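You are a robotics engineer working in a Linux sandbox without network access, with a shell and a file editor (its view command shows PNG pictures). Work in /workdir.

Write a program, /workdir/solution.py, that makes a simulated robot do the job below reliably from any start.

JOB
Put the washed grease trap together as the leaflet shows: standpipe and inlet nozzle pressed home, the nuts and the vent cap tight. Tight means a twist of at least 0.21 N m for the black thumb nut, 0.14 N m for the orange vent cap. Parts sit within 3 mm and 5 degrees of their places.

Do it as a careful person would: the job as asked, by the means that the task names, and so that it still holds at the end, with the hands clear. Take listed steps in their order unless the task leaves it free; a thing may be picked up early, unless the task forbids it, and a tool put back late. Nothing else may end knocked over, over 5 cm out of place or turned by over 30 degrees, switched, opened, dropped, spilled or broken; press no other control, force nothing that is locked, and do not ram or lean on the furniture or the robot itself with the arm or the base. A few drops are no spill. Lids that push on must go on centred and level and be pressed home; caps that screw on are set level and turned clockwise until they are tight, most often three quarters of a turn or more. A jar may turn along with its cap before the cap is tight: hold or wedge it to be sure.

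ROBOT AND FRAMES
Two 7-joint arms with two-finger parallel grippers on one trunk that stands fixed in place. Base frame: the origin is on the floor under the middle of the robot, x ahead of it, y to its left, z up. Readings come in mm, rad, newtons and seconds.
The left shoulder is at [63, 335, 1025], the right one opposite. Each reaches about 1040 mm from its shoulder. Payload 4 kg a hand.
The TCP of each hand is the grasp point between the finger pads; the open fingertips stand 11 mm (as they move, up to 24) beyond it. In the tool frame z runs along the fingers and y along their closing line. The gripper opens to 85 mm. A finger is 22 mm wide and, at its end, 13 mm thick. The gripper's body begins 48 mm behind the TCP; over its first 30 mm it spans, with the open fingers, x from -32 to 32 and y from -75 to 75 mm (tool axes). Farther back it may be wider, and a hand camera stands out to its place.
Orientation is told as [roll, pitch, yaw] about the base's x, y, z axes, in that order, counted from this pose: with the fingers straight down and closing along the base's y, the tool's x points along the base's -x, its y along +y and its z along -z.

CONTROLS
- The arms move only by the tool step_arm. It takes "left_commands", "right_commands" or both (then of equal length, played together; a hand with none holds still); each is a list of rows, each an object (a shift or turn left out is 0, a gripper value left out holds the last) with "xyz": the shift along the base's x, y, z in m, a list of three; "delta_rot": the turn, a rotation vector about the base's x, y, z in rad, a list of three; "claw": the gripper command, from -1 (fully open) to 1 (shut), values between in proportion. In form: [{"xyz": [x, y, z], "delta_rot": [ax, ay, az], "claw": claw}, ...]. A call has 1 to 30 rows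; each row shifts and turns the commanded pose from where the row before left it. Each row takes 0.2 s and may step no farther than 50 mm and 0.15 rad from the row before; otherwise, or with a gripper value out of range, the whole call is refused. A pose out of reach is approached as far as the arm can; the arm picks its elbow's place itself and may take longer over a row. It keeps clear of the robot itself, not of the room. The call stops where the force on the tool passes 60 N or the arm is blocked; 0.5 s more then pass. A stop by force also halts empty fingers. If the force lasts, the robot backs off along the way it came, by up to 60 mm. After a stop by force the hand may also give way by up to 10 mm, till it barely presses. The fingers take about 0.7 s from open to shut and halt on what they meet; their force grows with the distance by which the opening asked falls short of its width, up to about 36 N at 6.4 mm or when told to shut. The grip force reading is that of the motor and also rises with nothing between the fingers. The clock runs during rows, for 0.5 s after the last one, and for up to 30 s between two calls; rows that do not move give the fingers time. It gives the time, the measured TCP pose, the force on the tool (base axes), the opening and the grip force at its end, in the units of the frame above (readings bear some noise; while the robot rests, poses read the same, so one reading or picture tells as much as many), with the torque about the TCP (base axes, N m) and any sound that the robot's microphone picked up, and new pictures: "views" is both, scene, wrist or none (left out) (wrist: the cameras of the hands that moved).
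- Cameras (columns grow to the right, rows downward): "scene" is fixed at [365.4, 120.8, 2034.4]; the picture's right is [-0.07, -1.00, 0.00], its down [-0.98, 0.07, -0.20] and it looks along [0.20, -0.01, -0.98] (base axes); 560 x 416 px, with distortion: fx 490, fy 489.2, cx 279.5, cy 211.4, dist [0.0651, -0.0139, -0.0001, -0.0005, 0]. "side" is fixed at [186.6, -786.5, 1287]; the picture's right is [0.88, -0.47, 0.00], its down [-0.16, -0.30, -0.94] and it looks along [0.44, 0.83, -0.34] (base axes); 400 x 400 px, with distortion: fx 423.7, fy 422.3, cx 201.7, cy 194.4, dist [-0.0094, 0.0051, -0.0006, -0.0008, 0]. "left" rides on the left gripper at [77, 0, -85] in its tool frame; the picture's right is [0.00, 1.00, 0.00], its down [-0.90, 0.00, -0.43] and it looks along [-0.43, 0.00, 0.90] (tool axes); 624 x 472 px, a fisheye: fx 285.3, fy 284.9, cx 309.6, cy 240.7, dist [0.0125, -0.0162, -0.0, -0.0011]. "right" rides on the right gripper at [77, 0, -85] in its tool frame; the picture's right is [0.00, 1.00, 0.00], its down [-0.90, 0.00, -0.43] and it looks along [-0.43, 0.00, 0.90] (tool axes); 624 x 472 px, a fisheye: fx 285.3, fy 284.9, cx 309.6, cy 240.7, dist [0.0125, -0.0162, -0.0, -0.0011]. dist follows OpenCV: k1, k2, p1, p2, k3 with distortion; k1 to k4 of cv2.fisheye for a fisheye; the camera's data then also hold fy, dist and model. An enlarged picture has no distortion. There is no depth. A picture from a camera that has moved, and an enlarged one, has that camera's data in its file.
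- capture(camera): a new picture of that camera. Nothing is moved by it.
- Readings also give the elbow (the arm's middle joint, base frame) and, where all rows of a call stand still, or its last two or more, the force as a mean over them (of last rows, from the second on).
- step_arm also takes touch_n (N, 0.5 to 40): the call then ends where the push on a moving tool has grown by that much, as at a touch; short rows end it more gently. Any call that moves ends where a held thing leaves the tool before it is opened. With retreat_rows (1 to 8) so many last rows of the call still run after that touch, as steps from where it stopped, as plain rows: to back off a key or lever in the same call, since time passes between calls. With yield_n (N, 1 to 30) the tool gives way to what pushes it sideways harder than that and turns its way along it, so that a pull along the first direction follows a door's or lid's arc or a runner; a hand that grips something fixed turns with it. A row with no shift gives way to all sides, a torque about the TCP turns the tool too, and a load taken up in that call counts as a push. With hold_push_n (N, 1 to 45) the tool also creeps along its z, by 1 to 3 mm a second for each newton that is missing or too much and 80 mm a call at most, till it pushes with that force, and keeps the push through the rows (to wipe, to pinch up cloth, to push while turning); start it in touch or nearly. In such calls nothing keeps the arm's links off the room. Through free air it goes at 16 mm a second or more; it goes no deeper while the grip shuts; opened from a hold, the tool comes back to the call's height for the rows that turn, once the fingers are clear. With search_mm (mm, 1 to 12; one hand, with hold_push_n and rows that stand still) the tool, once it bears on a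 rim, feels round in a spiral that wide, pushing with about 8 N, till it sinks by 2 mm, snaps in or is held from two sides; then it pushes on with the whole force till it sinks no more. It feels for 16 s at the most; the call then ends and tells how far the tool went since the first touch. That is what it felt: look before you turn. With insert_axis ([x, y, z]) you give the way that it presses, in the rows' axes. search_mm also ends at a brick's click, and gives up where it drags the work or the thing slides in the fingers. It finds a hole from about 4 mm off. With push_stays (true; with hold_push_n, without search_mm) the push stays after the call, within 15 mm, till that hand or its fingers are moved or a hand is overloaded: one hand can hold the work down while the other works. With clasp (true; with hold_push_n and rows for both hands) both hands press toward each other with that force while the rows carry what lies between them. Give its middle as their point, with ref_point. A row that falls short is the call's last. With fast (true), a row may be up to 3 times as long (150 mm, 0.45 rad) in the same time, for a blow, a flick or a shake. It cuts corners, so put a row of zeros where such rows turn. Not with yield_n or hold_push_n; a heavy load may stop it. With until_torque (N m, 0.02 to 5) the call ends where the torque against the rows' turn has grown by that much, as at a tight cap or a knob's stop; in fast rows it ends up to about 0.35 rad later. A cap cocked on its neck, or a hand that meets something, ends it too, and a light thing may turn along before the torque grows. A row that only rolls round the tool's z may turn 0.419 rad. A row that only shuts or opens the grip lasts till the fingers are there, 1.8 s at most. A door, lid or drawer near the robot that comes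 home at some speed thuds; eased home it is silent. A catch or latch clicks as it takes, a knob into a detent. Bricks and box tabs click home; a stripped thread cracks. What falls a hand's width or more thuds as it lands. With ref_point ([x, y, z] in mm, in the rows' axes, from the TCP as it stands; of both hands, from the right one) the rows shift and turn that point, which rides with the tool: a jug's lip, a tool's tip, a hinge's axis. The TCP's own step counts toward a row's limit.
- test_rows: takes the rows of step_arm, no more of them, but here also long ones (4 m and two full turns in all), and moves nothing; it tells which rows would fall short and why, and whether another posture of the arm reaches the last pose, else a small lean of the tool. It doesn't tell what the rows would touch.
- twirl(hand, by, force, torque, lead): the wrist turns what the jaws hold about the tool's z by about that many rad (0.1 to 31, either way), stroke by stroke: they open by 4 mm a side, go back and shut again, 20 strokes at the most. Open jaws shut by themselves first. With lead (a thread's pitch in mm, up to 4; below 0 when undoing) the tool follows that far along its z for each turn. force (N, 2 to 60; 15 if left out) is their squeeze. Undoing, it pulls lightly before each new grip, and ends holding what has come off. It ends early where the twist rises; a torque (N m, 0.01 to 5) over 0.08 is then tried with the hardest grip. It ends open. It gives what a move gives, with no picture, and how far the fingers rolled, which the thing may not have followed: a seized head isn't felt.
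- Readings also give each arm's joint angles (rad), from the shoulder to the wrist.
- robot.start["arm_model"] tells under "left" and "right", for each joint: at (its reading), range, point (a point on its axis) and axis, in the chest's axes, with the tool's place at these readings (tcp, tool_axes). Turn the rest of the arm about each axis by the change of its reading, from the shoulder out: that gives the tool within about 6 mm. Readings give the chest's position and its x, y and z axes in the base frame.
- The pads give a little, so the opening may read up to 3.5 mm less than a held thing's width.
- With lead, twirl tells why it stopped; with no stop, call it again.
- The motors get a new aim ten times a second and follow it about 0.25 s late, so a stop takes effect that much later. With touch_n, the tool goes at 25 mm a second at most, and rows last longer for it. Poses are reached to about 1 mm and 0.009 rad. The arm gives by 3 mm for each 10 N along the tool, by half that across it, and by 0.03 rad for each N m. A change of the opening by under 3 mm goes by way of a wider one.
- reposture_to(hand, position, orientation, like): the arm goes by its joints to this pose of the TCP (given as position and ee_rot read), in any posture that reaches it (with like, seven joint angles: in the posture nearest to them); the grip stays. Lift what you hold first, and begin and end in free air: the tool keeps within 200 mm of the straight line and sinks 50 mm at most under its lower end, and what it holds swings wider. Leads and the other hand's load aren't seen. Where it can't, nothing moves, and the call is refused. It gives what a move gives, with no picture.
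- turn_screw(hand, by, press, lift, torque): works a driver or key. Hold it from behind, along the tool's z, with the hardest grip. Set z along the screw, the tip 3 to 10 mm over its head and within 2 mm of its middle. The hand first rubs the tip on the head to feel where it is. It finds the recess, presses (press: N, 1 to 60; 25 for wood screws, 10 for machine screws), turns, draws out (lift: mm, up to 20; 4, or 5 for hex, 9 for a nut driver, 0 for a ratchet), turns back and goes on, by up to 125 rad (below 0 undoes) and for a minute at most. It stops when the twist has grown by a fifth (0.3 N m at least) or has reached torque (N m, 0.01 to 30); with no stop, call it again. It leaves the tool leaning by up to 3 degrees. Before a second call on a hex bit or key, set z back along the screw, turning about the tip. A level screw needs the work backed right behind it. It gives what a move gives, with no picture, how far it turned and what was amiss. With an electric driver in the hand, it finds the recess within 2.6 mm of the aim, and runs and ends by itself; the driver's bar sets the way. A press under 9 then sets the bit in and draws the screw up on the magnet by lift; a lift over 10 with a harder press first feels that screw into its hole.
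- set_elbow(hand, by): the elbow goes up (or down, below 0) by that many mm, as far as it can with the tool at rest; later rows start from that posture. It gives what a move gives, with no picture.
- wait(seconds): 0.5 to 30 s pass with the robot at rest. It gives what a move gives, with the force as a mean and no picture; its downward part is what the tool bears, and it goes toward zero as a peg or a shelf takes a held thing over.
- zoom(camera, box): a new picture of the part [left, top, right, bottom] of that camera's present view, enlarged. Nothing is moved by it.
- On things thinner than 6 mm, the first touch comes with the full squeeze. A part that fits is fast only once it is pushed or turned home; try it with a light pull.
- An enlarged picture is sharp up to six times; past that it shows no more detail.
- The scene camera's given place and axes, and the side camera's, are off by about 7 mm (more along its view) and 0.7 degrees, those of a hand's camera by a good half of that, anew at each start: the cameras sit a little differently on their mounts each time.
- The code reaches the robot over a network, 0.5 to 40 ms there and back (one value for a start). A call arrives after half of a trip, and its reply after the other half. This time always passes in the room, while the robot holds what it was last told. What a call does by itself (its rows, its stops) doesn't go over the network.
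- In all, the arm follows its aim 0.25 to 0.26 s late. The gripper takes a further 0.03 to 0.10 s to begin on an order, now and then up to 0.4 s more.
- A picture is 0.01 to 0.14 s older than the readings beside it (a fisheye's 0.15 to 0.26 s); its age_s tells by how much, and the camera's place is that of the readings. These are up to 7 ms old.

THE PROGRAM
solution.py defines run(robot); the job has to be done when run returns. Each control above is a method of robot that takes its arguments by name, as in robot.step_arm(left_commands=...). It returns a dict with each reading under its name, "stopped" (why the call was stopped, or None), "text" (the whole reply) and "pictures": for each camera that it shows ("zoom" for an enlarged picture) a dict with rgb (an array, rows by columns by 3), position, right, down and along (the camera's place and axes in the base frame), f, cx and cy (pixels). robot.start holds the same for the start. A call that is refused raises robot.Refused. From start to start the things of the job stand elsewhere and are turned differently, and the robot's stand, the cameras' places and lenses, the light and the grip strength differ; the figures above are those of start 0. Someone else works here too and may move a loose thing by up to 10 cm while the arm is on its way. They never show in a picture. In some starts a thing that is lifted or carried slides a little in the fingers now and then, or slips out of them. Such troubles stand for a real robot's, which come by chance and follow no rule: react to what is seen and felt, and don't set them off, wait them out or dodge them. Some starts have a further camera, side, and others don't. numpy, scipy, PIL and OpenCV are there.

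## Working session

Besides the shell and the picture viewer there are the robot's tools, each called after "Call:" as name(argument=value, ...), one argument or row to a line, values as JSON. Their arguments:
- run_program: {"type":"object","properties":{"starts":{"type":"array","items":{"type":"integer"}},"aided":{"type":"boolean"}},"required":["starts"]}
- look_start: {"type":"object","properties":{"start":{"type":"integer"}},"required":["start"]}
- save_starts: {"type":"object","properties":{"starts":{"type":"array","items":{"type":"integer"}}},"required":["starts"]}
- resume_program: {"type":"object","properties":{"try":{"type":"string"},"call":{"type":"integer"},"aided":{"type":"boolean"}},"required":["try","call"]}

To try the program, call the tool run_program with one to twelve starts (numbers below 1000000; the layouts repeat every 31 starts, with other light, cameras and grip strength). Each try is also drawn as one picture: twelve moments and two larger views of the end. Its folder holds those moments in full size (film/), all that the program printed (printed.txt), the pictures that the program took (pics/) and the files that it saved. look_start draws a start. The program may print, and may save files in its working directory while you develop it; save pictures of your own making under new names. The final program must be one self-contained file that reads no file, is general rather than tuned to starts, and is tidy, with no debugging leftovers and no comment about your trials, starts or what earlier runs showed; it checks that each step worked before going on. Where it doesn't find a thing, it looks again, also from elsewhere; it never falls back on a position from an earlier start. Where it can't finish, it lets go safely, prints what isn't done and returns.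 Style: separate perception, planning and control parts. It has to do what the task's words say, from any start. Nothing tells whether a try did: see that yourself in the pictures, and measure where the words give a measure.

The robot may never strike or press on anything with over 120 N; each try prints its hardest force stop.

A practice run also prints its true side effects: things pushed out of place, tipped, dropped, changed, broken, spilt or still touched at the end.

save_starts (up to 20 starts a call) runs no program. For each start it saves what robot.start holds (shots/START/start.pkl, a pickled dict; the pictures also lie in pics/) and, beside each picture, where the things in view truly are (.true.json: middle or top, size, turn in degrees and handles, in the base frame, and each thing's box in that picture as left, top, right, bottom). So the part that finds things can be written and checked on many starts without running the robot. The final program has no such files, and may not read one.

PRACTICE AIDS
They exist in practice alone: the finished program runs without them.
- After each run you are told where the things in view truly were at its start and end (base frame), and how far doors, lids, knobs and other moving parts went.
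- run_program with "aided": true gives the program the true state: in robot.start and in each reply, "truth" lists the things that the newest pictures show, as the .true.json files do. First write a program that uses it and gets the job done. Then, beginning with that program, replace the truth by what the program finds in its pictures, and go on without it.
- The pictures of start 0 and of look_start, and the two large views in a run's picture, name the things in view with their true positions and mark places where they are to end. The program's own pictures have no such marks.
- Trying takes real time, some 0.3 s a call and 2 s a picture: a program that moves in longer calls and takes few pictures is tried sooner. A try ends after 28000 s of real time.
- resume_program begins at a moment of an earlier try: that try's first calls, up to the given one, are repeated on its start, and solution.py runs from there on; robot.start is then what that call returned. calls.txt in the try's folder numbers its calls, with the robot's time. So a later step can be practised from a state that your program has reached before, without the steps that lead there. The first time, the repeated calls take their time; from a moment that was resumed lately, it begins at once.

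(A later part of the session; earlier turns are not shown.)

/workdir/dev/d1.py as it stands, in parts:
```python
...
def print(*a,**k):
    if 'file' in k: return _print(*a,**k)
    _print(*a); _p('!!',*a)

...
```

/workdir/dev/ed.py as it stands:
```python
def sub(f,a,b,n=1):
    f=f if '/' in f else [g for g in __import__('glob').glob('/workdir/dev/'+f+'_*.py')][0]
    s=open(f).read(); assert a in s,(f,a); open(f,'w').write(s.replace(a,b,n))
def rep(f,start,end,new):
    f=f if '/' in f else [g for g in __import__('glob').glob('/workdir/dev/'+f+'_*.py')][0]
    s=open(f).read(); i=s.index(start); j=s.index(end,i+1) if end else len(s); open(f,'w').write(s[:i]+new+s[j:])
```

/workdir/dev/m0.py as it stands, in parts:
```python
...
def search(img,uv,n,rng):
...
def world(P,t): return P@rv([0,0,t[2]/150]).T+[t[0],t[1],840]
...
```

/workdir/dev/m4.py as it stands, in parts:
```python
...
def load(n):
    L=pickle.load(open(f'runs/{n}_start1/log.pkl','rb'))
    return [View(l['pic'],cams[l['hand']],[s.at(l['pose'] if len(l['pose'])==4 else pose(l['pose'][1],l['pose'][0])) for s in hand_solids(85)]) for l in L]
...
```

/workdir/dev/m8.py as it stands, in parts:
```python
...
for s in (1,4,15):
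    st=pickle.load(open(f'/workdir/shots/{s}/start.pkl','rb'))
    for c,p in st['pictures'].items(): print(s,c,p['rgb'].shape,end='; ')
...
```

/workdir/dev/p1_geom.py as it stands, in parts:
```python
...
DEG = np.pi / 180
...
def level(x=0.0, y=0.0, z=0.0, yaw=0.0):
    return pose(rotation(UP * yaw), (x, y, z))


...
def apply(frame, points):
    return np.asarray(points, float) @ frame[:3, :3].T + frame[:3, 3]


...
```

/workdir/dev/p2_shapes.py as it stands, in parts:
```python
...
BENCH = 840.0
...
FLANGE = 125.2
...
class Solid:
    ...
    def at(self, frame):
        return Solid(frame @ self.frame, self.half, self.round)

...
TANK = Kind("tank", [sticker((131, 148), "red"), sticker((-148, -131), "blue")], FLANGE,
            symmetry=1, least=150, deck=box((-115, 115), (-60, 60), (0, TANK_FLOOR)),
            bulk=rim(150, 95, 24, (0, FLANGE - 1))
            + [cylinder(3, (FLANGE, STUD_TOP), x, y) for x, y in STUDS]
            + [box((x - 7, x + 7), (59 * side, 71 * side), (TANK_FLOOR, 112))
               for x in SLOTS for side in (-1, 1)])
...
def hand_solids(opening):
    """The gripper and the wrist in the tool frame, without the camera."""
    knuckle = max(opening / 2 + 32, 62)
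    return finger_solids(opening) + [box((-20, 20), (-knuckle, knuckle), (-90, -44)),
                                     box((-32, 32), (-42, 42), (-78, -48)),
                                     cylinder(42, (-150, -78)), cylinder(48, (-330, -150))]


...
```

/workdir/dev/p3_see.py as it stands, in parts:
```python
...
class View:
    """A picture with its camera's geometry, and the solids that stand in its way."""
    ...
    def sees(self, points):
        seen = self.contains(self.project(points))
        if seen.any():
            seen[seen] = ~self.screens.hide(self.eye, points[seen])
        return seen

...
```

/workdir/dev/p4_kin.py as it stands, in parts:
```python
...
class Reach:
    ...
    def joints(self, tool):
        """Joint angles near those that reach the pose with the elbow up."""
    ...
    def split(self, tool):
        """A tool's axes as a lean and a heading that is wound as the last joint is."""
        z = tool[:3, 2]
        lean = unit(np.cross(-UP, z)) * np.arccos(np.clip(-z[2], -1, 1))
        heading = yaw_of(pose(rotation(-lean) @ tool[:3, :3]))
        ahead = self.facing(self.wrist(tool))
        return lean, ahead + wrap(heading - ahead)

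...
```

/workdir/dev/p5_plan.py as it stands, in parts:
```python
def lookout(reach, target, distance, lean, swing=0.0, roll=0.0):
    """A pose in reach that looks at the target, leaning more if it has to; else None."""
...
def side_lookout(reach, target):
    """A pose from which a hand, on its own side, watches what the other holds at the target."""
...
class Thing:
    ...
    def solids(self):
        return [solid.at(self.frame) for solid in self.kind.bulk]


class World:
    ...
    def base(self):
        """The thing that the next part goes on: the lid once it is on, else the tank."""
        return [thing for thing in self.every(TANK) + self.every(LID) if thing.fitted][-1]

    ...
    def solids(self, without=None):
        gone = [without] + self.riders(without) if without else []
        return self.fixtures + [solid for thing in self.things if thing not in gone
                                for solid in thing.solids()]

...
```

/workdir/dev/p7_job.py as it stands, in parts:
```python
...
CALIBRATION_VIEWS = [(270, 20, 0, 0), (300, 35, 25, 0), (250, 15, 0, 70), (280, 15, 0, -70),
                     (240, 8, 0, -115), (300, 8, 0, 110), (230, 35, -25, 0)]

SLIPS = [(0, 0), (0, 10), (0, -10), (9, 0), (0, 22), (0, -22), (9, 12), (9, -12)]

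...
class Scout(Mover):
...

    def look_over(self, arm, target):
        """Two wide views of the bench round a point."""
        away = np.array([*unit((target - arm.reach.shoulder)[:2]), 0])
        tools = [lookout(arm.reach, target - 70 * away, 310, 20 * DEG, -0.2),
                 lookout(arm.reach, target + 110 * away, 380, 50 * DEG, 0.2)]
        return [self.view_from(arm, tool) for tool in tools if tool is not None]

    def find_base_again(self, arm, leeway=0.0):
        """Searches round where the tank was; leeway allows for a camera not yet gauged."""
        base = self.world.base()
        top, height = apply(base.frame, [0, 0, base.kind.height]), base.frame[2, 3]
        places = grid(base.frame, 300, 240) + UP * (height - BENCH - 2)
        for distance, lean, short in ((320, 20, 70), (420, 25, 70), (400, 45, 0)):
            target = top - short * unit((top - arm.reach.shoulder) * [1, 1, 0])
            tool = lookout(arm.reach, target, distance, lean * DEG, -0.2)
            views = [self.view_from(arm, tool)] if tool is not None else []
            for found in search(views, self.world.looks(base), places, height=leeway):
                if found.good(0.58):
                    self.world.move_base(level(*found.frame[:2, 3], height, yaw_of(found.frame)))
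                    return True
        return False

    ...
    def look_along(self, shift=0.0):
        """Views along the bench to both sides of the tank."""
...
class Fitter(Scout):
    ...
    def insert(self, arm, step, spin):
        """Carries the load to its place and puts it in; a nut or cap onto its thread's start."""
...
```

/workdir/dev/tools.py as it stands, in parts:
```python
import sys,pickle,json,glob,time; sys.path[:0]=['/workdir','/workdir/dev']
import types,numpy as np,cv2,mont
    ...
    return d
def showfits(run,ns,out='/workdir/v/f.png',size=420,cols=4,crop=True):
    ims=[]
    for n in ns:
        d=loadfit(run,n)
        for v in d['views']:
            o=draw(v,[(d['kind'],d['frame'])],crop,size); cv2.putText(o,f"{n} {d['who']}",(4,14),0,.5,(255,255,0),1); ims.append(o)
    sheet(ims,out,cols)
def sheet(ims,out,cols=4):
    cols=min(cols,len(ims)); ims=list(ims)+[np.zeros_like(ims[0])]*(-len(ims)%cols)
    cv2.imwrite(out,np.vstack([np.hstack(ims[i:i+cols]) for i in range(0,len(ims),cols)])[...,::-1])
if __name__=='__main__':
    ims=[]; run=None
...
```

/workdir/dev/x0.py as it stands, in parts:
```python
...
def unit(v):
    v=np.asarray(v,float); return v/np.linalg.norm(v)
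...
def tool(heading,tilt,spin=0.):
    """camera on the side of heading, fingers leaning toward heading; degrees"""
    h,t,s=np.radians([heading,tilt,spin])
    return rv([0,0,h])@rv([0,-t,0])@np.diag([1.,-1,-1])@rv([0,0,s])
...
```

View /workdir/start0/pics/000_scene.png

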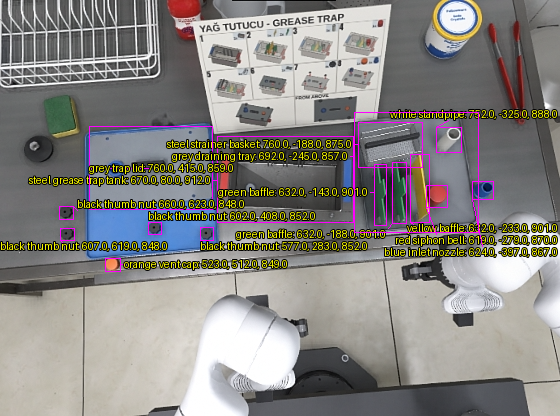

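```bash
cd /workdir; cat > /tmp/a.py <<'E'
import json,glob,numpy as np
np.set_printoptions(suppress=True,linewidth=200,precision=0)
for s in range(20):
    T={}
    for f in glob.glob(f'shots/{s}/pics/*.true.json'):
        for t in json.load(open(f))['things']:
            T[(t['name'],tuple(np.round(np.array(t['centre'])/10)))]=t
    T=list(T.values())
    g=lambda k:[t for t in T if k in t['name']]
    tray=g('blue drain'); grey=g('grey drain'); tank=g('tank')
    def loc(t,b):
        a=np.radians(b['yaw']); d=np.array(t['centre'][:2])-b['centre'][:2]
        return np.array([d@[np.cos(a),np.sin(a)],d@[-np.sin(a),np.cos(a)]])
    print(s,'tank',tank and (tank[0]['centre'],tank[0]['yaw']),'blue',tray and (tray[0]['centre'],tray[0]['yaw'],tray[0]['size']),'grey',grey and (grey[0]['centre'],grey[0]['yaw'],grey[0]['size']))
    print('    ',' '.join(f"{t['name'].split()[-1]}{loc(t,tray[0]) if tray else t['centre']}z{t['centre'][2]:.0f}" for t in T if any(k in t['name'] for k in('nut','cap','nozzle','lid'))))
E
python3 /tmp/a.py; sed -n 645,650p runs/024_start6/calls.txt | cut -c1-600
```

```text
0 tank ([670.0, 80.0, 912.0], 83.0) blue [] grey ([692.0, -245.0, 857.0], -90.0, [270.0, 290.0, 34.0])
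     lid[760.0, 415.0, 859.0]z859 nut[602.0, 408.0, 852.0]z852 nut[577.0, 283.0, 852.0]z852 nut[607.0, 619.0, 848.0]z848 nut[660.0, 623.0, 848.0]z848 nozzle[624.0, -397.0, 867.0]z867 cap[523.0, 512.0, 849.0]z849
1 tank ([599.0, 16.0, 912.0], -93.0) blue [] grey []
     lid[710.0, 365.0, 859.0]z859 nut[511.0, 297.0, 852.0]z852 nut[540.0, 354.0, 852.0]z852 nut[566.0, 476.0, 852.0]z852 nut[615.0, 605.0, 848.0]z848 nozzle[558.0, -338.0, 871.0]z871 cap[550.0, 587.0, 849.0]z849
2 tank ([667.0, -72.0, 912.0], -86.0) blue ([702.0, 265.0, 846.0], -90.0, [320.0, 325.0, 12.0]) grey []
     lid[ 0. 58.]z859 nut[141. -75.]z852 nut[-148. -178.]z848 nut[  -0. -110.]z852 nut[-116. -100.]z852 nozzle[ 771. -107.]z871 cap[-238.  -50.]z849
3 tank ([615.0, 71.0, 912.0], -92.0) blue [] grey []
     lid[710.0, 415.0, 859.0]z859 nut[584.0, 299.0, 852.0]z852 nut[475.0, 580.0, 848.0]z848 nut[464.0, 351.0, 848.0]z848 nut[524.0, 638.0, 848.0]z848 nozzle[586.0, -458.0, 867.0]z867 cap[530.0, 316.0, 853.0]z853
4 tank ([638.0, -72.0, 912.0], -89.0) blue [] grey []
     lid[710.0, 265.0, 859.0]z859 nut[582.0, 158.0, 852.0]z852 nut[508.0, 485.0, 848.0]z848 nut[622.0, 500.0, 848.0]z848 nut[472.0, 303.0, 848.0]z848 nozzle[540.0, -470.0, 871.0]z871 cap[518.0, 376.0, 853.0]z853
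5 tank ([611.0, 34.0, 912.0], -92.0) blue ([652.0, 365.0, 846.0], -90.0, [320.0, 325.0, 12.0]) grey []
     lid[ 0. 58.]z859 nut[  73. -136.]z852 nut[ 145. -178.]z848 nut[ -25. -136.]z852 nut[-252.  -37.]z848 nozzle[ 766. -170.]z867 cap[-47. -71.]z853
6 tank ([618.0, -12.0, 912.0], -89.0) blue ([652.0, 315.0, 846.0], -90.0, [320.0, 325.0, 12.0]) grey []
     lid[ 0. 58.]z859 nut[ -96. -181.]z848 nut[ -90. -102.]z852 nut[  -0. -110.]z852 nut[135. -68.]z852 nozzle[ 744. -113.]z871 cap[-218.  -33.]z849
7 tank ([618.0, -69.0, 912.0], -89.0) blue ([652.0, 265.0, 846.0], -90.0, [320.0, 325.0, 12.0]) grey []
     lid[ 0. 58.]z859 nut[-119. -145.]z852 nut[ 31. -68.]z852 nut[  38. -178.]z848 nut[-217. -115.]z848 nozzle[837. -43.]z867 cap[-102.  -84.]z853
8 tank ([599.0, -77.0, 912.0], -87.0) blue [] grey ([642.0, -395.0, 857.0], -90.0, [270.0, 290.0, 34.0])
     lid[710.0, 265.0, 859.0]z859 nut[477.0, 508.0, 848.0]z848 nut[473.0, 156.0, 848.0]z848 nut[633.0, 503.0, 848.0]z848 nut[562.0, 301.0, 852.0]z852 nozzle[573.0, -608.0, 867.0]z867 cap[542.0, 385.0, 853.0]z853
9 tank ([644.0, 17.0, 912.0], -89.0) blue [] grey []
     lid[760.0, 365.0, 859.0]z859 nut[592.0, 245.0, 852.0]z852 nut[523.0, 285.0, 848.0]z848 nut[573.0, 374.0, 852.0]z852 nut[523.0, 479.0, 848.0]z848 nozzle[532.0, -361.0, 867.0]z867 cap[677.0, 597.0, 849.0]z849
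10 tank ([394.0, -515.0, 912.0], -133.0) blue [] grey []
     lid[725.0, -350.0, 859.0]z859 nut[527.0, -293.0, 852.0]z852 nut[780.0, -74.0, 848.0]z848 nut[603.0, -291.0, 852.0]z852 nut[656.0, -85.0, 848.0]z848 nozzle[191.0, -885.0, 871.0]z871 cap[797.0, -135.0, 849.0]z849
11 tank ([605.0, -74.0, 912.0], -98.0) blue ([652.0, 265.0, 846.0], -90.0, [320.0, 325.0, 12.0]) grey ([642.0, -395.0, 857.0], -90.0, [270.0, 290.0, 34.0])
     lid[ 0. 58.]z859 nut[ -7. -65.]z852 nut[141. -97.]z852 nut[ -67. -100.]z852 nut[-238.  -39.]z848 nozzle[742. -98.]z871 cap[  12. -118.]z853
12 tank ([638.0, 77.0, 912.0], -93.0) blue [] grey ([642.0, -245.0, 857.0], -90.0, [270.0, 290.0, 34.0])
     lid[710.0, 415.0, 859.0]z859 nut[573.0, 442.0, 852.0]z852 nut[542.0, 355.0, 852.0]z852 nut[474.0, 467.0, 848.0]z848 nut[665.0, 623.0, 848.0]z848 nozzle[517.0, -331.0, 871.0]z871 cap[510.0, 595.0, 849.0]z849
13 tank ([593.0, -80.0, 912.0], -87.0) blue [] grey []
     lid[710.0, 265.0, 859.0]z859 nut[521.0, 190.0, 852.0]z852 nut[521.0, 318.0, 852.0]z852 nut[598.0, 515.0, 848.0]z848 nut[521.0, 512.0, 848.0]z848 nozzle[541.0, -498.0, 871.0]z871 cap[472.0, 124.0, 849.0]z849
14 tank ([415.0, 574.0, 912.0], -42.0) blue [] grey []
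     lid[244.0, 902.0, 859.0]z859 nut[112.0, 803.0, 852.0]z852 nut[182.0, 630.0, 848.0]z848 nut[148.0, 753.0, 852.0]z852 nut[-54.0, 934.0, 848.0]z848 nozzle[785.0, 355.0, 871.0]z871 cap[19.0, 967.0, 849.0]z849
15 tank ([575.0, -30.0, 912.0], -90.0) blue ([652.0, 315.0, 846.0], -90.0, [320.0, 325.0, 12.0]) grey ([642.0, -345.0, 857.0], -90.0, [270.0, 290.0, 34.0])
     lid[ 0. 58.]z859 nut[ 88. -99.]z852 nut[ -40. -180.]z848 nut[-19. -93.]z852 nut[-96. -81.]z852 nozzle[ 729. -172.]z867 cap[-206. -156.]z849
16 tank ([644.0, 70.0, 912.0], -90.0) blue [] grey []
     lid[760.0, 415.0, 859.0]z859 nut[628.0, 274.0, 852.0]z852 nut[676.0, 670.0, 848.0]z848 nut[628.0, 522.0, 852.0]z852 nut[574.0, 338.0, 852.0]z852 nozzle[571.0, -362.0, 871.0]z871 cap[592.0, 655.0, 849.0]z849
17 tank ([587.0, -24.0, 912.0], -92.0) blue [] grey []
     lid[710.0, 315.0, 859.0]z859 nut[584.0, 179.0, 852.0]z852 nut[544.0, 228.0, 852.0]z852 nut[576.0, 449.0, 852.0]z852 nut[472.0, 404.0, 848.0]z848 nozzle[562.0, -435.0, 871.0]z871 cap[534.0, 370.0, 853.0]z853
18 tank ([576.0, 30.0, 912.0], -89.0) blue [] grey []
     lid[710.0, 365.0, 859.0]z859 nut[508.0, 230.0, 852.0]z852 nut[581.0, 246.0, 852.0]z852 nut[472.0, 438.0, 848.0]z848 nut[560.0, 427.0, 852.0]z852 nozzle[516.0, -354.0, 871.0]z871 cap[562.0, 364.0, 853.0]z853
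19 tank ([579.0, 16.0, 912.0], -94.0) blue [] grey ([642.0, -295.0, 857.0], -90.0, [270.0, 290.0, 34.0])
     lid[710.0, 365.0, 859.0]z859 nut[572.0, 248.0, 852.0]z852 nut[558.0, 300.0, 852.0]z852 nut[472.0, 262.0, 848.0]z848 nut[505.0, 556.0, 848.0]z848 nozzle[613.0, -472.0, 867.0]z867 cap[584.0, 478.0, 853.0]z853
645 1054.6 s step_arm
646 1055.7 s step_arm
647 1060.6 s step_arm
648 1061.6 s step_arm
649 1065.5 s step_arm
650 1066.4 s step_arm
```

```bash
cd /workdir; grep -h -c "at its end" runs/02[2-4]*/log.txt | tr '\n' ' '; echo; grep "out of reach" runs/02[2-4]*/log.txt | sed 's/runs.//; s/log.txt//; s/out of reach, approached as far as the arm can//' | cut -c1-190 | head -50; grep -c reposture runs/02[2-4]*/calls.txt; python3 - <<'E'
import pickle,numpy as np
np.set_printoptions(suppress=True,linewidth=200,precision=3)
s=pickle.load(open('/workdir/shots/6/start.pkl','rb'))
for h in ('left','right'):
    for k,v in s['arm_model'][h].items(): print(h,k,np.array(v).tolist())
E
```

```text
0 0 0 0 0 0 0 0 0 0 0 2 0 0 1 0 0 0 2 0 
023_start7/:474/1873 c259    # step_arm [] right hand : row 6 (row 6: joint 1 at its end (1 is at the shoulder); short by 5.0 mm and 0.035 rad)
023_start7/:873/2473 c461    # step_arm [] right hand : row 6 (row 6: joint 1 at its end (1 is at the shoulder); short by 5.0 mm and 0.035 rad)
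024_start0/:374/835 c205    # step_arm [] left hand : row 6 (row 6: joint 1 at its end (1 is at the shoulder); short by 4.0 mm and 0.07 rad)
024_start6/:1061/1853 c647    # step_arm [] left hand : row 17 (row 17: joint 1 at its end (1 is at the shoulder); short by 32.0 mm and 0.052 rad)
024_start6/:1062/1854 c648    # step_arm ['touch_n'] left hand : row 2 (row 2: joint 1 at its end (1 is at the shoulder); short by 4.0 mm and 0.0 rad)
runs/022_start0/calls.txt:6
runs/022_start10/calls.txt:5
runs/022_start15/calls.txt:2
runs/022_start2/calls.txt:2
runs/023_start7/calls.txt:6
runs/023_start8/calls.txt:2
runs/023_start9/calls.txt:3
runs/024_start0/calls.txt:4
runs/024_start3/calls.txt:3
runs/024_start4/calls.txt:6
runs/024_start5/calls.txt:3
runs/024_start6/calls.txt:3
runs/024_start7/calls.txt:2
left at [-0.06178, 0.15621, -0.47124, 1.30079, 0.07121, 1.701, 2.74628]
left range [[-3.05433, 3.05433], [-2.19911, 2.19911], [-3.05433, 3.05433], [0.03491, 2.53073], [-3.05433, 3.05433], [-2.04204, 2.04204], [-3.05433, 3.05433]]
left point [[60.0, 330.0, -128.4], [59.7, 335.4, 0.0], [91.9, 343.7, 207.8], [122.1, 339.9, 416.1], [310.3, 254.5, 443.6], [407.2, 213.9, 457.4], [407.1, 213.7, 290.0]]
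left axis [[0.0, 0.0, -1.0], [-0.0618, 0.9981, 0.0], [0.1552, 0.0096, 0.9878], [0.3926, 0.917, -0.0706], [0.9151, -0.3818, 0.13], [0.385, 0.9229, -0.0001], [0.0001, -0.0001, -1.0]]
left slides [False, False, False, False, False, False, False]
left tcp [407.1, 213.7, 147.9]
left tool_axes [[-1.0, 0.0, -0.0001], [0.0, 1.0, -0.0001], [0.0001, -0.0001, -1.0]]
right at [-0.21328, 0.10193, 0.64839, 1.27461, -0.06301, 1.78512, -2.29563]
right range [[-3.05433, 3.05433], [-2.19911, 2.19911], [-3.05433, 3.05433], [0.03491, 2.53073], [-3.05433, 3.05433], [-2.04204, 2.04204], [-3.05433, 3.05433]]
right point [[60.0, -330.0, -128.4], [58.9, -335.3, 0.0], [78.4, -346.0, 209.3], [104.2, -346.4, 418.2], [244.0, -494.7, 462.1], [312.8, -572.0, 484.7], [313.0, -571.9, 317.2]]
right axis [[0.0, 0.0, 1.0], [0.2117, 0.9773, 0.0], [-0.0995, 0.0216, -0.9948], [0.7559, 0.6518, -0.0615], [-0.6479, 0.7314, -0.2128], [0.7485, 0.6631, 0.0], [-0.0001, 0.0, 1.0]]
right slides [False, False, False, False, False, False, False]
right tcp [313.0, -571.9, 175.2]
right tool_axes [[-1.0, 0.0, -0.0001], [0.0, 1.0, 0.0], [0.0001, 0.0, -1.0]]
```

```bash
cd /workdir; cat > dev/cov.py <<'E'
import sys; sys.path.insert(0,'/workdir/dev')
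from tools import *
import types
def truth(s):
    T={}
    for f in glob.glob(f'/workdir/shots/{s}/pics/*.true.json'):
        for t in json.load(open(f))['things']: T[(t['name'],tuple(np.round(np.array(t['centre'])/10)))]=t
    return list(T.values())
class Fake(Scout):
    def use(self,hand,place=None): return self.arms[hand]
    def view_from(self,arm,tool,thing=None):
        cam=self.eyes.cameras[arm.hand]; F=tool@self.eyes.mounts[arm.hand]
        pic=dict(cam.picture,position=F[:3,3],right=F[:3,0],down=F[:3,1],along=F[:3,2])
        return View(pic,cam,[s.at(tool) for s in hand_solids(85)]+self.world.solids())
def fake(s):
    st=pickle.load(open(f'/workdir/shots/{s}/start.pkl','rb'))
    f=Fake(types.SimpleNamespace(start=st)); T=truth(s); t=[t for t in T if 'tank' in t['name']][0]
    f.world.things=[Thing(TANK,level(*t['centre'][:2],BENCH,t['yaw']*DEG),True)]
    f.reaches={h:a.reach for h,a in f.arms.items()}
    if s==10: f.reaches.pop('left',None) if 0 else 0
    for a in f.arms.values(): a.grip=lambda o:None
    return f,T
if __name__=='__main__':
    ims=[]
    for s in map(int,sys.argv[1:]):
        f,T=fake(s); V=f.look_along()
        X,Y=np.meshgrid(np.arange(1100,-200,-5.),np.arange(1200,-1200,-5.),indexing='ij'); P=np.c_[X.ravel(),Y.ravel(),np.full(X.size,855.)]
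        n=sum(v.sees(P)&(v.data['f']/np.linalg.norm(P-v.eye,axis=1)>0.55) for v in V).reshape(X.shape)
        im=np.dstack([np.clip(n*60,0,255)]*3).astype(np.uint8).copy()
        for t in T:
            c=t['centre']; cv2.circle(im,(int((1200-c[1])/5),int((1100-c[0])/5)),3,(255,0,0),-1)
        cv2.putText(im,f'{s} {len(V)}',(5,20),0,.6,(255,255,0),1); ims.append(im)
    sheet(ims,'/workdir/v/f.png',3)
E
python3 dev/cov.py 0 3 10 14 13 16
```

```text
(no output)
```

View /workdir/v/f.png

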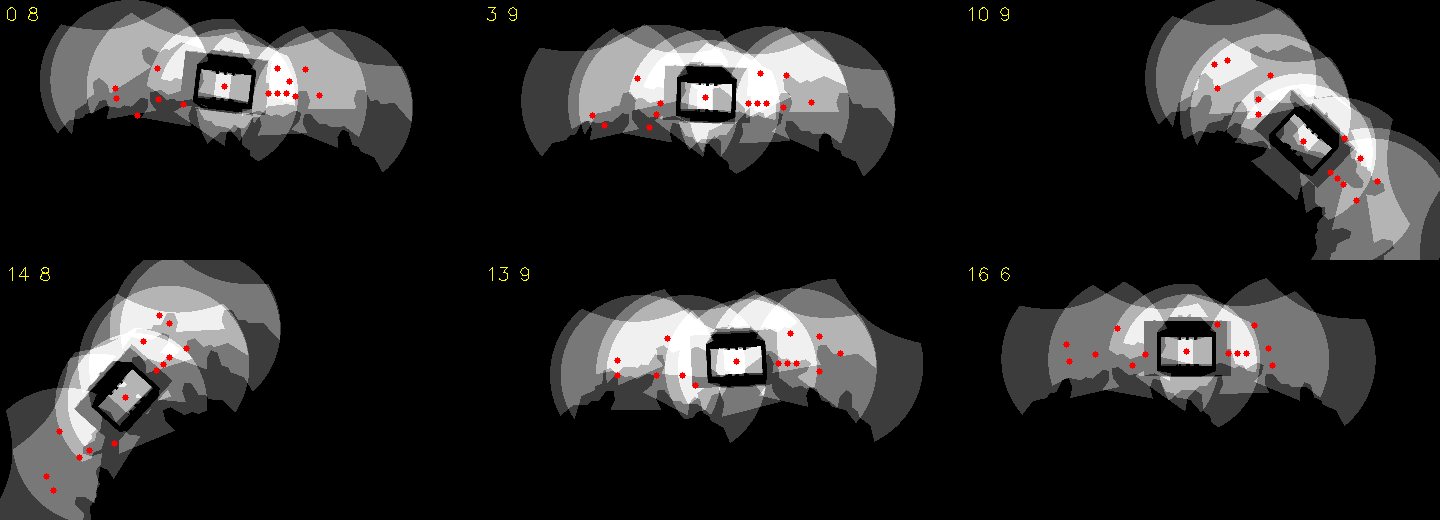

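```bash
cd /workdir; cat > /tmp/e.py <<'E'
import sys; sys.path.insert(0,'/workdir/dev')
from ed import *
rep('p7','    def look_over(self, arm, target):','    def find_base_again','''    def look_over(self, arm, target):
        """Wide views of the bench before, round and beyond a point."""
        away = np.array([*unit((target - arm.reach.shoulder)[:2]), 0])
        views = []
        for beyond, distance, lean, swing in SURVEY_VIEWS:
            tools = [lookout(arm.reach, target + (beyond - back) * away, distance, lean * DEG,
                             swing * DEG) for back in (0, 50, 100)]
            views += [self.view_from(arm, tool) for tool in tools if tool is not None][:1]
        return views

''')
sub('p7','''            tools = [lookout(arm.reach, target + (beyond - back) * away, distance, lean * DEG,
                             swing * DEG) for back in (0, 50, 100)]
            views += [self.view_from(arm, tool) for tool in tools if tool is not None][:1]
''','''            tools = [lookout(arm.reach, target + (beyond - back) * away, distance, lean * DEG,
                             swing * DEG) for back in (0, 50, 100)]
            tools = [tool for tool in tools if tool is not None]
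            views += [self.view_from(arm, tool) for tool in tools[:1]]
''')
sub('p7','''(230, 35, -25, 0)]

''','''(230, 35, -25, 0)]
SURVEY_VIEWS = [(-190, 290, 0, 0), (-50, 310, 20, -12), (110, 380, 50, 12)]
''')
E
python3 /tmp/e.py; python3 dev/cov.py 0 3 10 14 13 16
```

```text
(no output)
```

View /workdir/v/f.png

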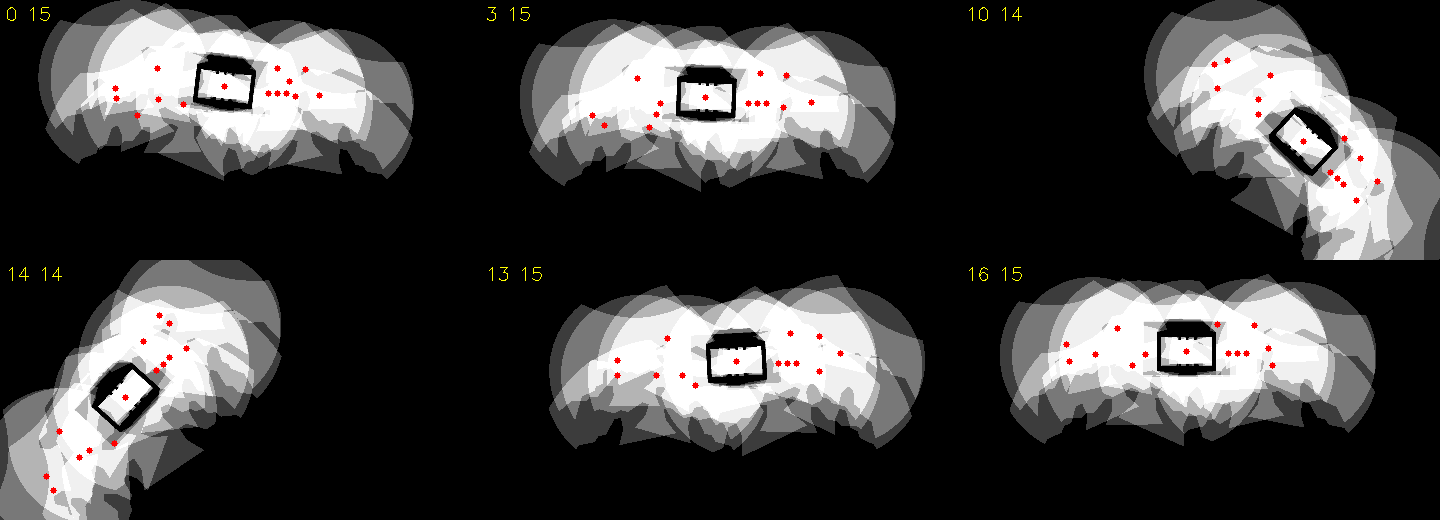

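```bash
cd /workdir; cat > /tmp/a.py <<'E'
import sys; sys.path.insert(0,'/workdir/dev')
from cov import *
for s in (0,3,6,10,13,14,18):
    f,T=fake(s); out=[]
    vf=f.view_from
    def g(arm,tool,thing=None):
        j=arm.reach.joints(tool); out.append(f"{j[1]/DEG:.0f}(z{tool[2,3]:.0f})"); return vf(arm,tool)
    f.view_from=g; f.look_along(); print(s,'survey',' '.join(out))
    tank=f.world.base().frame
    for h,r in f.reaches.items():
        ts=[lookout(r,apply(tank,[0,0,FLANGE]),d,*np.array(a)*DEG) for d,*a in CALIBRATION_VIEWS]
        t=side_lookout(r,apply(tank,[0,0,190]))
        print('   ',h,'calib',[t_ is not None and round(r.joints(t_)[1]/DEG) for t_ in ts],'side',t is not None and (np.round(np.array(r.joints(t))/DEG),t[:3,3]))
E
python3 /tmp/a.py
```

```text
0 survey 39(z1017) 35(z1042) 25(z1072) 27(z1017) 24(z1042) 16(z1072) 29(z1077) 25(z1102) 15(z1132) 21(z1017) 18(z1042) 11(z1072) 16(z1017) 13(z1042) 6(z1072)
    left calib [32, 19, 35, 35, 41, 42, 22] side (array([-35.,  18.,   0.,  92.,   0.,  85., 111.]), array([ 534.29,  343.48, 1149.09]))
    right calib [39, 31, 43, 43, 42, 39, 33] side (array([-15.,  25.,   0.,  83.,   0.,  80., 105.]), array([ 589.11, -205.13, 1149.09]))
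3 survey 25(z1017) 22(z1042) 14(z1072) 17(z1017) 13(z1042) 6(z1072) 22(z1077) 18(z1102) 9(z1132) 17(z1017) 14(z1042) 7(z1072) 15(z1017) 12(z1042) 5(z1072)
    left calib [24, 13, 27, 27, 33, 32, 16] side (array([-37.,  15.,   0.,  97.,   0.,  89., 115.]), array([ 492.2 ,  340.74, 1149.09]))
    right calib [37, 23, 40, 42, 49, 38, 26] side (array([-18.,  20.,   0.,  89.,   0.,  83., 109.]), array([ 544.29, -216.82, 1149.09]))
6 survey 19(z1017) 15(z1042) 8(z1072) 16(z1017) 13(z1042) 6(z1072) 27(z1077) 23(z1102) 13(z1132) 17(z1017) 14(z1042) 7(z1072) 22(z1017) 19(z1042) 11(z1072)
    left calib [32, 19, 35, 35, 41, 42, 22] side (array([-26.,  18.,   0.,  92.,   0.,  85., 111.]), array([ 525.93,  269.72, 1149.09]))
    right calib [30, 17, 33, 33, 39, 39, 20] side (array([-29.,  18.,   0.,  94.,   0.,  86., 112.]), array([ 516.86, -290.59, 1149.09]))
10 survey 37(z1017) 34(z1042) 24(z1072) 11(z1017) 7(z1042) 0(z1072) -10(z1077) -14(z1102) -23(z1132) -3(z1017) -7(z1042) 17(z1017) 14(z1042) 7(z1072)
    left calib [52, 52, 49, 46, 49, 50, 55] side (array([32., 43.,  0., 50.,  0., 77., 86.]), array([ 489.28, -234.35, 1149.09]))
    right calib [-8, -17, -5, -6, -1, -3, -14] side False
13 survey 11(z1017) 7(z1042) 0(z1072) 13(z1017) 10(z1042) 3(z1072) 18(z1077) 15(z1102) 6(z1132) 14(z1017) 11(z1042) 4(z1072) 24(z1017) 21(z1042) 13(z1072)
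    left calib [34, 21, 37, 38, 45, 35, 24] side (array([-18.,  19.,   0.,  91.,   0.,  84., 110.]), array([ 531.42,  209.91, 1149.09]))
    right calib [21, 10, 23, 23, 28, 27, 13] side (array([-40.,  14.,   0.,  98.,   0.,  91., 117.]), array([ 470.75, -349.99, 1149.09]))
14 survey 20(z1017) 17(z1042) 10(z1072) 2(z1017) -2(z1042) -3(z1077) -6(z1102) -16(z1132) 17(z1017) 13(z1042) 6(z1072) 44(z1017) 40(z1042) 29(z1072)
    left calib [-1, -11, 2, 1, 6, 4, -7] side False
    right calib [51, 54, 56, 53, 57, 47, 60] side (array([39., 37.,  0., 62.,  0., 60., 81.]), array([ 460.59,  281.15, 1149.09]))
18 survey 15(z1017) 12(z1042) 5(z1072) 10(z1017) 7(z1042) -0(z1072) 20(z1077) 16(z1102) 7(z1132) 12(z1017) 9(z1042) 2(z1072) 15(z1017) 11(z1042) 4(z1072)
    left calib [22, 11, 25, 25, 30, 29, 14] side (array([-34.,  15.,   0.,  98.,   0.,  90., 116.]), array([ 477.92,  309.68, 1149.09]))
    right calib [27, 15, 30, 30, 36, 35, 18] side (array([-25.,  16.,   0.,  95.,   0.,  87., 114.]), array([ 501.25, -256.8 , 1149.09]))
```

```bash
cd /workdir; python3 - <<'E'
import re,glob,collections
W=collections.defaultdict(list)
for f in sorted(glob.glob('runs/02[2-4]*/log.txt')):
    k=None
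    for l in open(f):
        m=re.search(r'===== STEP \d+ (.*) at',l)
        if m: k=m.group(1)
        m=re.search(r'picked w ([\d.]+) f ([\d.]+)',l)
        if m: W[k].append((float(m.group(1)),float(m.group(2))))
for k,v in W.items(): print(k,sorted(w for w,_ in v),min(f for _,f in v),max(f for _,f in v))
E
grep -h '!!' runs/02[2-4]*/log.txt | cut -d' ' -f4- | sort | uniq -c | sort -rn | cut -c1-200; grep "left the tool" runs/*/log.txt | cut -c1-200; sed -n 1,3p dev/x3.py >/dev/null; grep -h "look_at_load" runs/02[2-4]*/log.txt | python3 -c "
import sys,re,numpy as np
n=0
for l in sys.stdin:
    m=re.search(r't([\d.]+) s([\d.]+) n(\d+) d\[(.*?)\]',l); n+=1
    e=re.search(r'err \[(.*?)\].* t(\d+)',l)
    d=np.array(m.group(4).split(),float)
    if np.linalg.norm(d)>3.5 or (e and np.linalg.norm(np.array(e.group(1).split(),float))>4): print(l.strip()[:170])
print(n)" | tail -40
```

```text
green baffle [3.8, 3.8, 3.9, 3.9, 3.9, 3.9, 3.9, 4.0, 4.0, 4.0, 4.0, 4.0, 4.1, 4.1, 4.1, 4.1, 4.1, 4.1, 4.1, 4.2, 4.2, 4.2, 4.2] 20.1 40.7
yellow baffle [3.6, 3.8, 3.8, 3.9, 4.0, 4.0, 4.0, 4.1, 4.1, 4.1, 4.2, 4.3] 20.0 40.8
standpipe [30.9, 31.1, 31.2, 31.3, 31.4, 31.6, 31.7, 31.8, 31.8, 31.8, 31.8, 32.2, 32.2] 23.1 44.7
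siphon bell [42.8, 43.1, 43.1, 43.4, 43.4, 43.4, 43.5, 43.5, 43.6, 43.8, 43.8] 23.8 44.0
strainer basket [9.8, 9.9, 9.9, 9.9, 10.0, 10.0, 10.0, 10.1, 10.1, 10.2, 10.5] 24.3 45.3
lid [15.6, 15.7, 15.7, 15.8, 15.9, 16.0, 16.0, 16.0, 16.1, 16.1, 16.1] 23.6 45.2
thumb nut [28.6, 28.7, 28.7, 28.8, 29.0, 29.1, 29.1, 29.2, 29.3, 29.3, 29.3, 29.3, 29.3, 29.4, 29.4, 29.4, 29.4, 29.4, 29.5, 29.6, 29.6, 29.6, 29.7, 29.7, 29.7, 29.8, 29.8, 29.8, 29.9, 29.9, 29.9, 29.9, 30.0, 30.0, 30.0, 30.1, 30.2, 31.5, 31.9] 23.2 45.0
vent cap [29.1, 29.3, 29.8, 29.8, 29.9, 29.9, 30.0, 30.0, 30.2, 30.3, 30.3] 23.7 45.1
inlet nozzle [30.7, 30.8, 30.9, 30.9, 31.0, 31.2, 31.2] 24.3 44.7
      4 the thumb nut is not quite in its place; trying again
      4 no hand can take the vent cap to its place; trying again
      4 no hand can take the thumb nut to its place; trying again
      3 the vent cap does not go into its place; trying again
      3 no yellow baffle was found; trying again
      2 the thumb nut is not between the fingers; looking again
      1 the yellow baffle slipped out of the fingers; looking again
      1 the vent cap is not where it was; looking again
      1 Stopped: the vent cap does not go into its place. Not done: vent cap, inlet nozzle.
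      1 Stopped: no yellow baffle was found. Not done: yellow baffle, green baffle, standpipe, siphon bell, strainer basket, lid, thumb nut, thumb nut, thumb nut, thumb nut, vent cap, inlet nozzle.
      1 Stopped: no hand can take the thumb nut to its place. Not done: thumb nut, thumb nut, thumb nut, thumb nut, vent cap, inlet nozzle.
      1 Stopped: it found no way there; nothing moved. Not done: thumb nut, thumb nut, vent cap, inlet nozzle.
runs/021_start1/log.txt:1707/2166 c1015    # step_arm [] stopped in row 2 (right hand): the held thing left the tool
runs/021_start1/log.txt:1708/2167 c1016    # step_arm [] stopped in row 1 (right hand): the held thing left the tool
runs/023_start7/log.txt:328/1659 c184    # step_arm ['touch_n'] stopped in row 25 (right hand): the held thing left the tool
617/689 c395  fit46 look_at_load lid (394.5,-513.5,996.8) y-132.9 t0.3 s0.88 n344 d[-0.1  0.1 -5.1] | err [-0.6  0.6 -0.7] y0.1 t0
1039/1096 c630  fit73 look_at_load thumb nut (530.4,-496.1,1009.2) y-57.3 t2.5 s0.77 n62 d[ 3.4 -0.8 -5.1] | err [ 0.1 -1.  -0.3] t11
890/2780 c496  fit63 look_at_load thumb nut (728.7,-88.1,1010.9) y15.9 t0.3 s0.92 n51 d[ 0.1 -0.2 -3.5] | err [-0.3 -0.1 -0.6] t0
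1203/3453 c631  fit75 look_at_load thumb nut (724.0,121.6,990.8) y-13.8 t1.8 s0.82 n61 d[-1.5 -0.  -1.1] | err [-1.7  0.5 -3.7] t0
516/1080 c340  fit39 look_at_load strainer basket (632.1,12.1,1000.0) y90.9 t4.6 s0.72 n172 d[-4.3 -0.3 -3.8] | err [-2.4  0.2  4.4] y-0.1 t0
434/896 c262  fit25 look_at_load standpipe (608.4,-47.6,1001.8) y88.5 t0.7 s0.92 n266 d[ 0.9  5.4 -2.1] | err [-0.1 -0.4 -0.3] t1
320/714 c180  fit13 look_at_load yellow baffle (617.3,-17.3,967.2) y90.6 t0.5 s0.97 n272 d[-0.2 -0.8 -5.4] | err [-0.  -0.9  0.7] y-0.4 t0
518/1035 c343  fit39 look_at_load strainer basket (616.0,72.5,998.5) y90.7 t0.2 s0.88 n191 d[-0.9 -0.4 -4.2] | err [-1.1 -0.5  1. ] y-0.3 t0
310/720 c166  fit11 look_at_load yellow baffle (615.2,-71.2,997.4) y91.2 t0.2 s0.95 n311 d[ 0.5 -0.1 -3.8] | err [-0.  -0.  -0.1] y0.2 t0
573/1163 c383  fit46 look_at_load lid (617.9,-71.3,997.8) y-89.3 t0.2 s0.78 n215 d[ 0.1  0.5 -5.1] | err [-0.1 -0.3 -0.7] y-0.3 t0
1510/2650 c881  fit94 look_at_load vent cap (620.2,-159.1,1018.5) y-103.9 t0.2 s0.92 n49 d[ 1.1 -1.5  3.3] | err [-0.8 -0.2  1. ] t180
1655/3019 c956  fit106 look_at_load vent cap (591.8,374.5,877.4) y0.0 t6.0 s0.88 n50 d[-1.4 -2.3 -2.7] | err [-0.7 -1.6 -1.2] t178
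2045/3970 c1191  fit142 look_at_load vent cap (619.8,-156.9,1017.5) y-103.8 t0.4 s0.96 n49 d[ 0.7 -1.1  3.3] | err [-0.3 -0.8  1. ] t179
307
```

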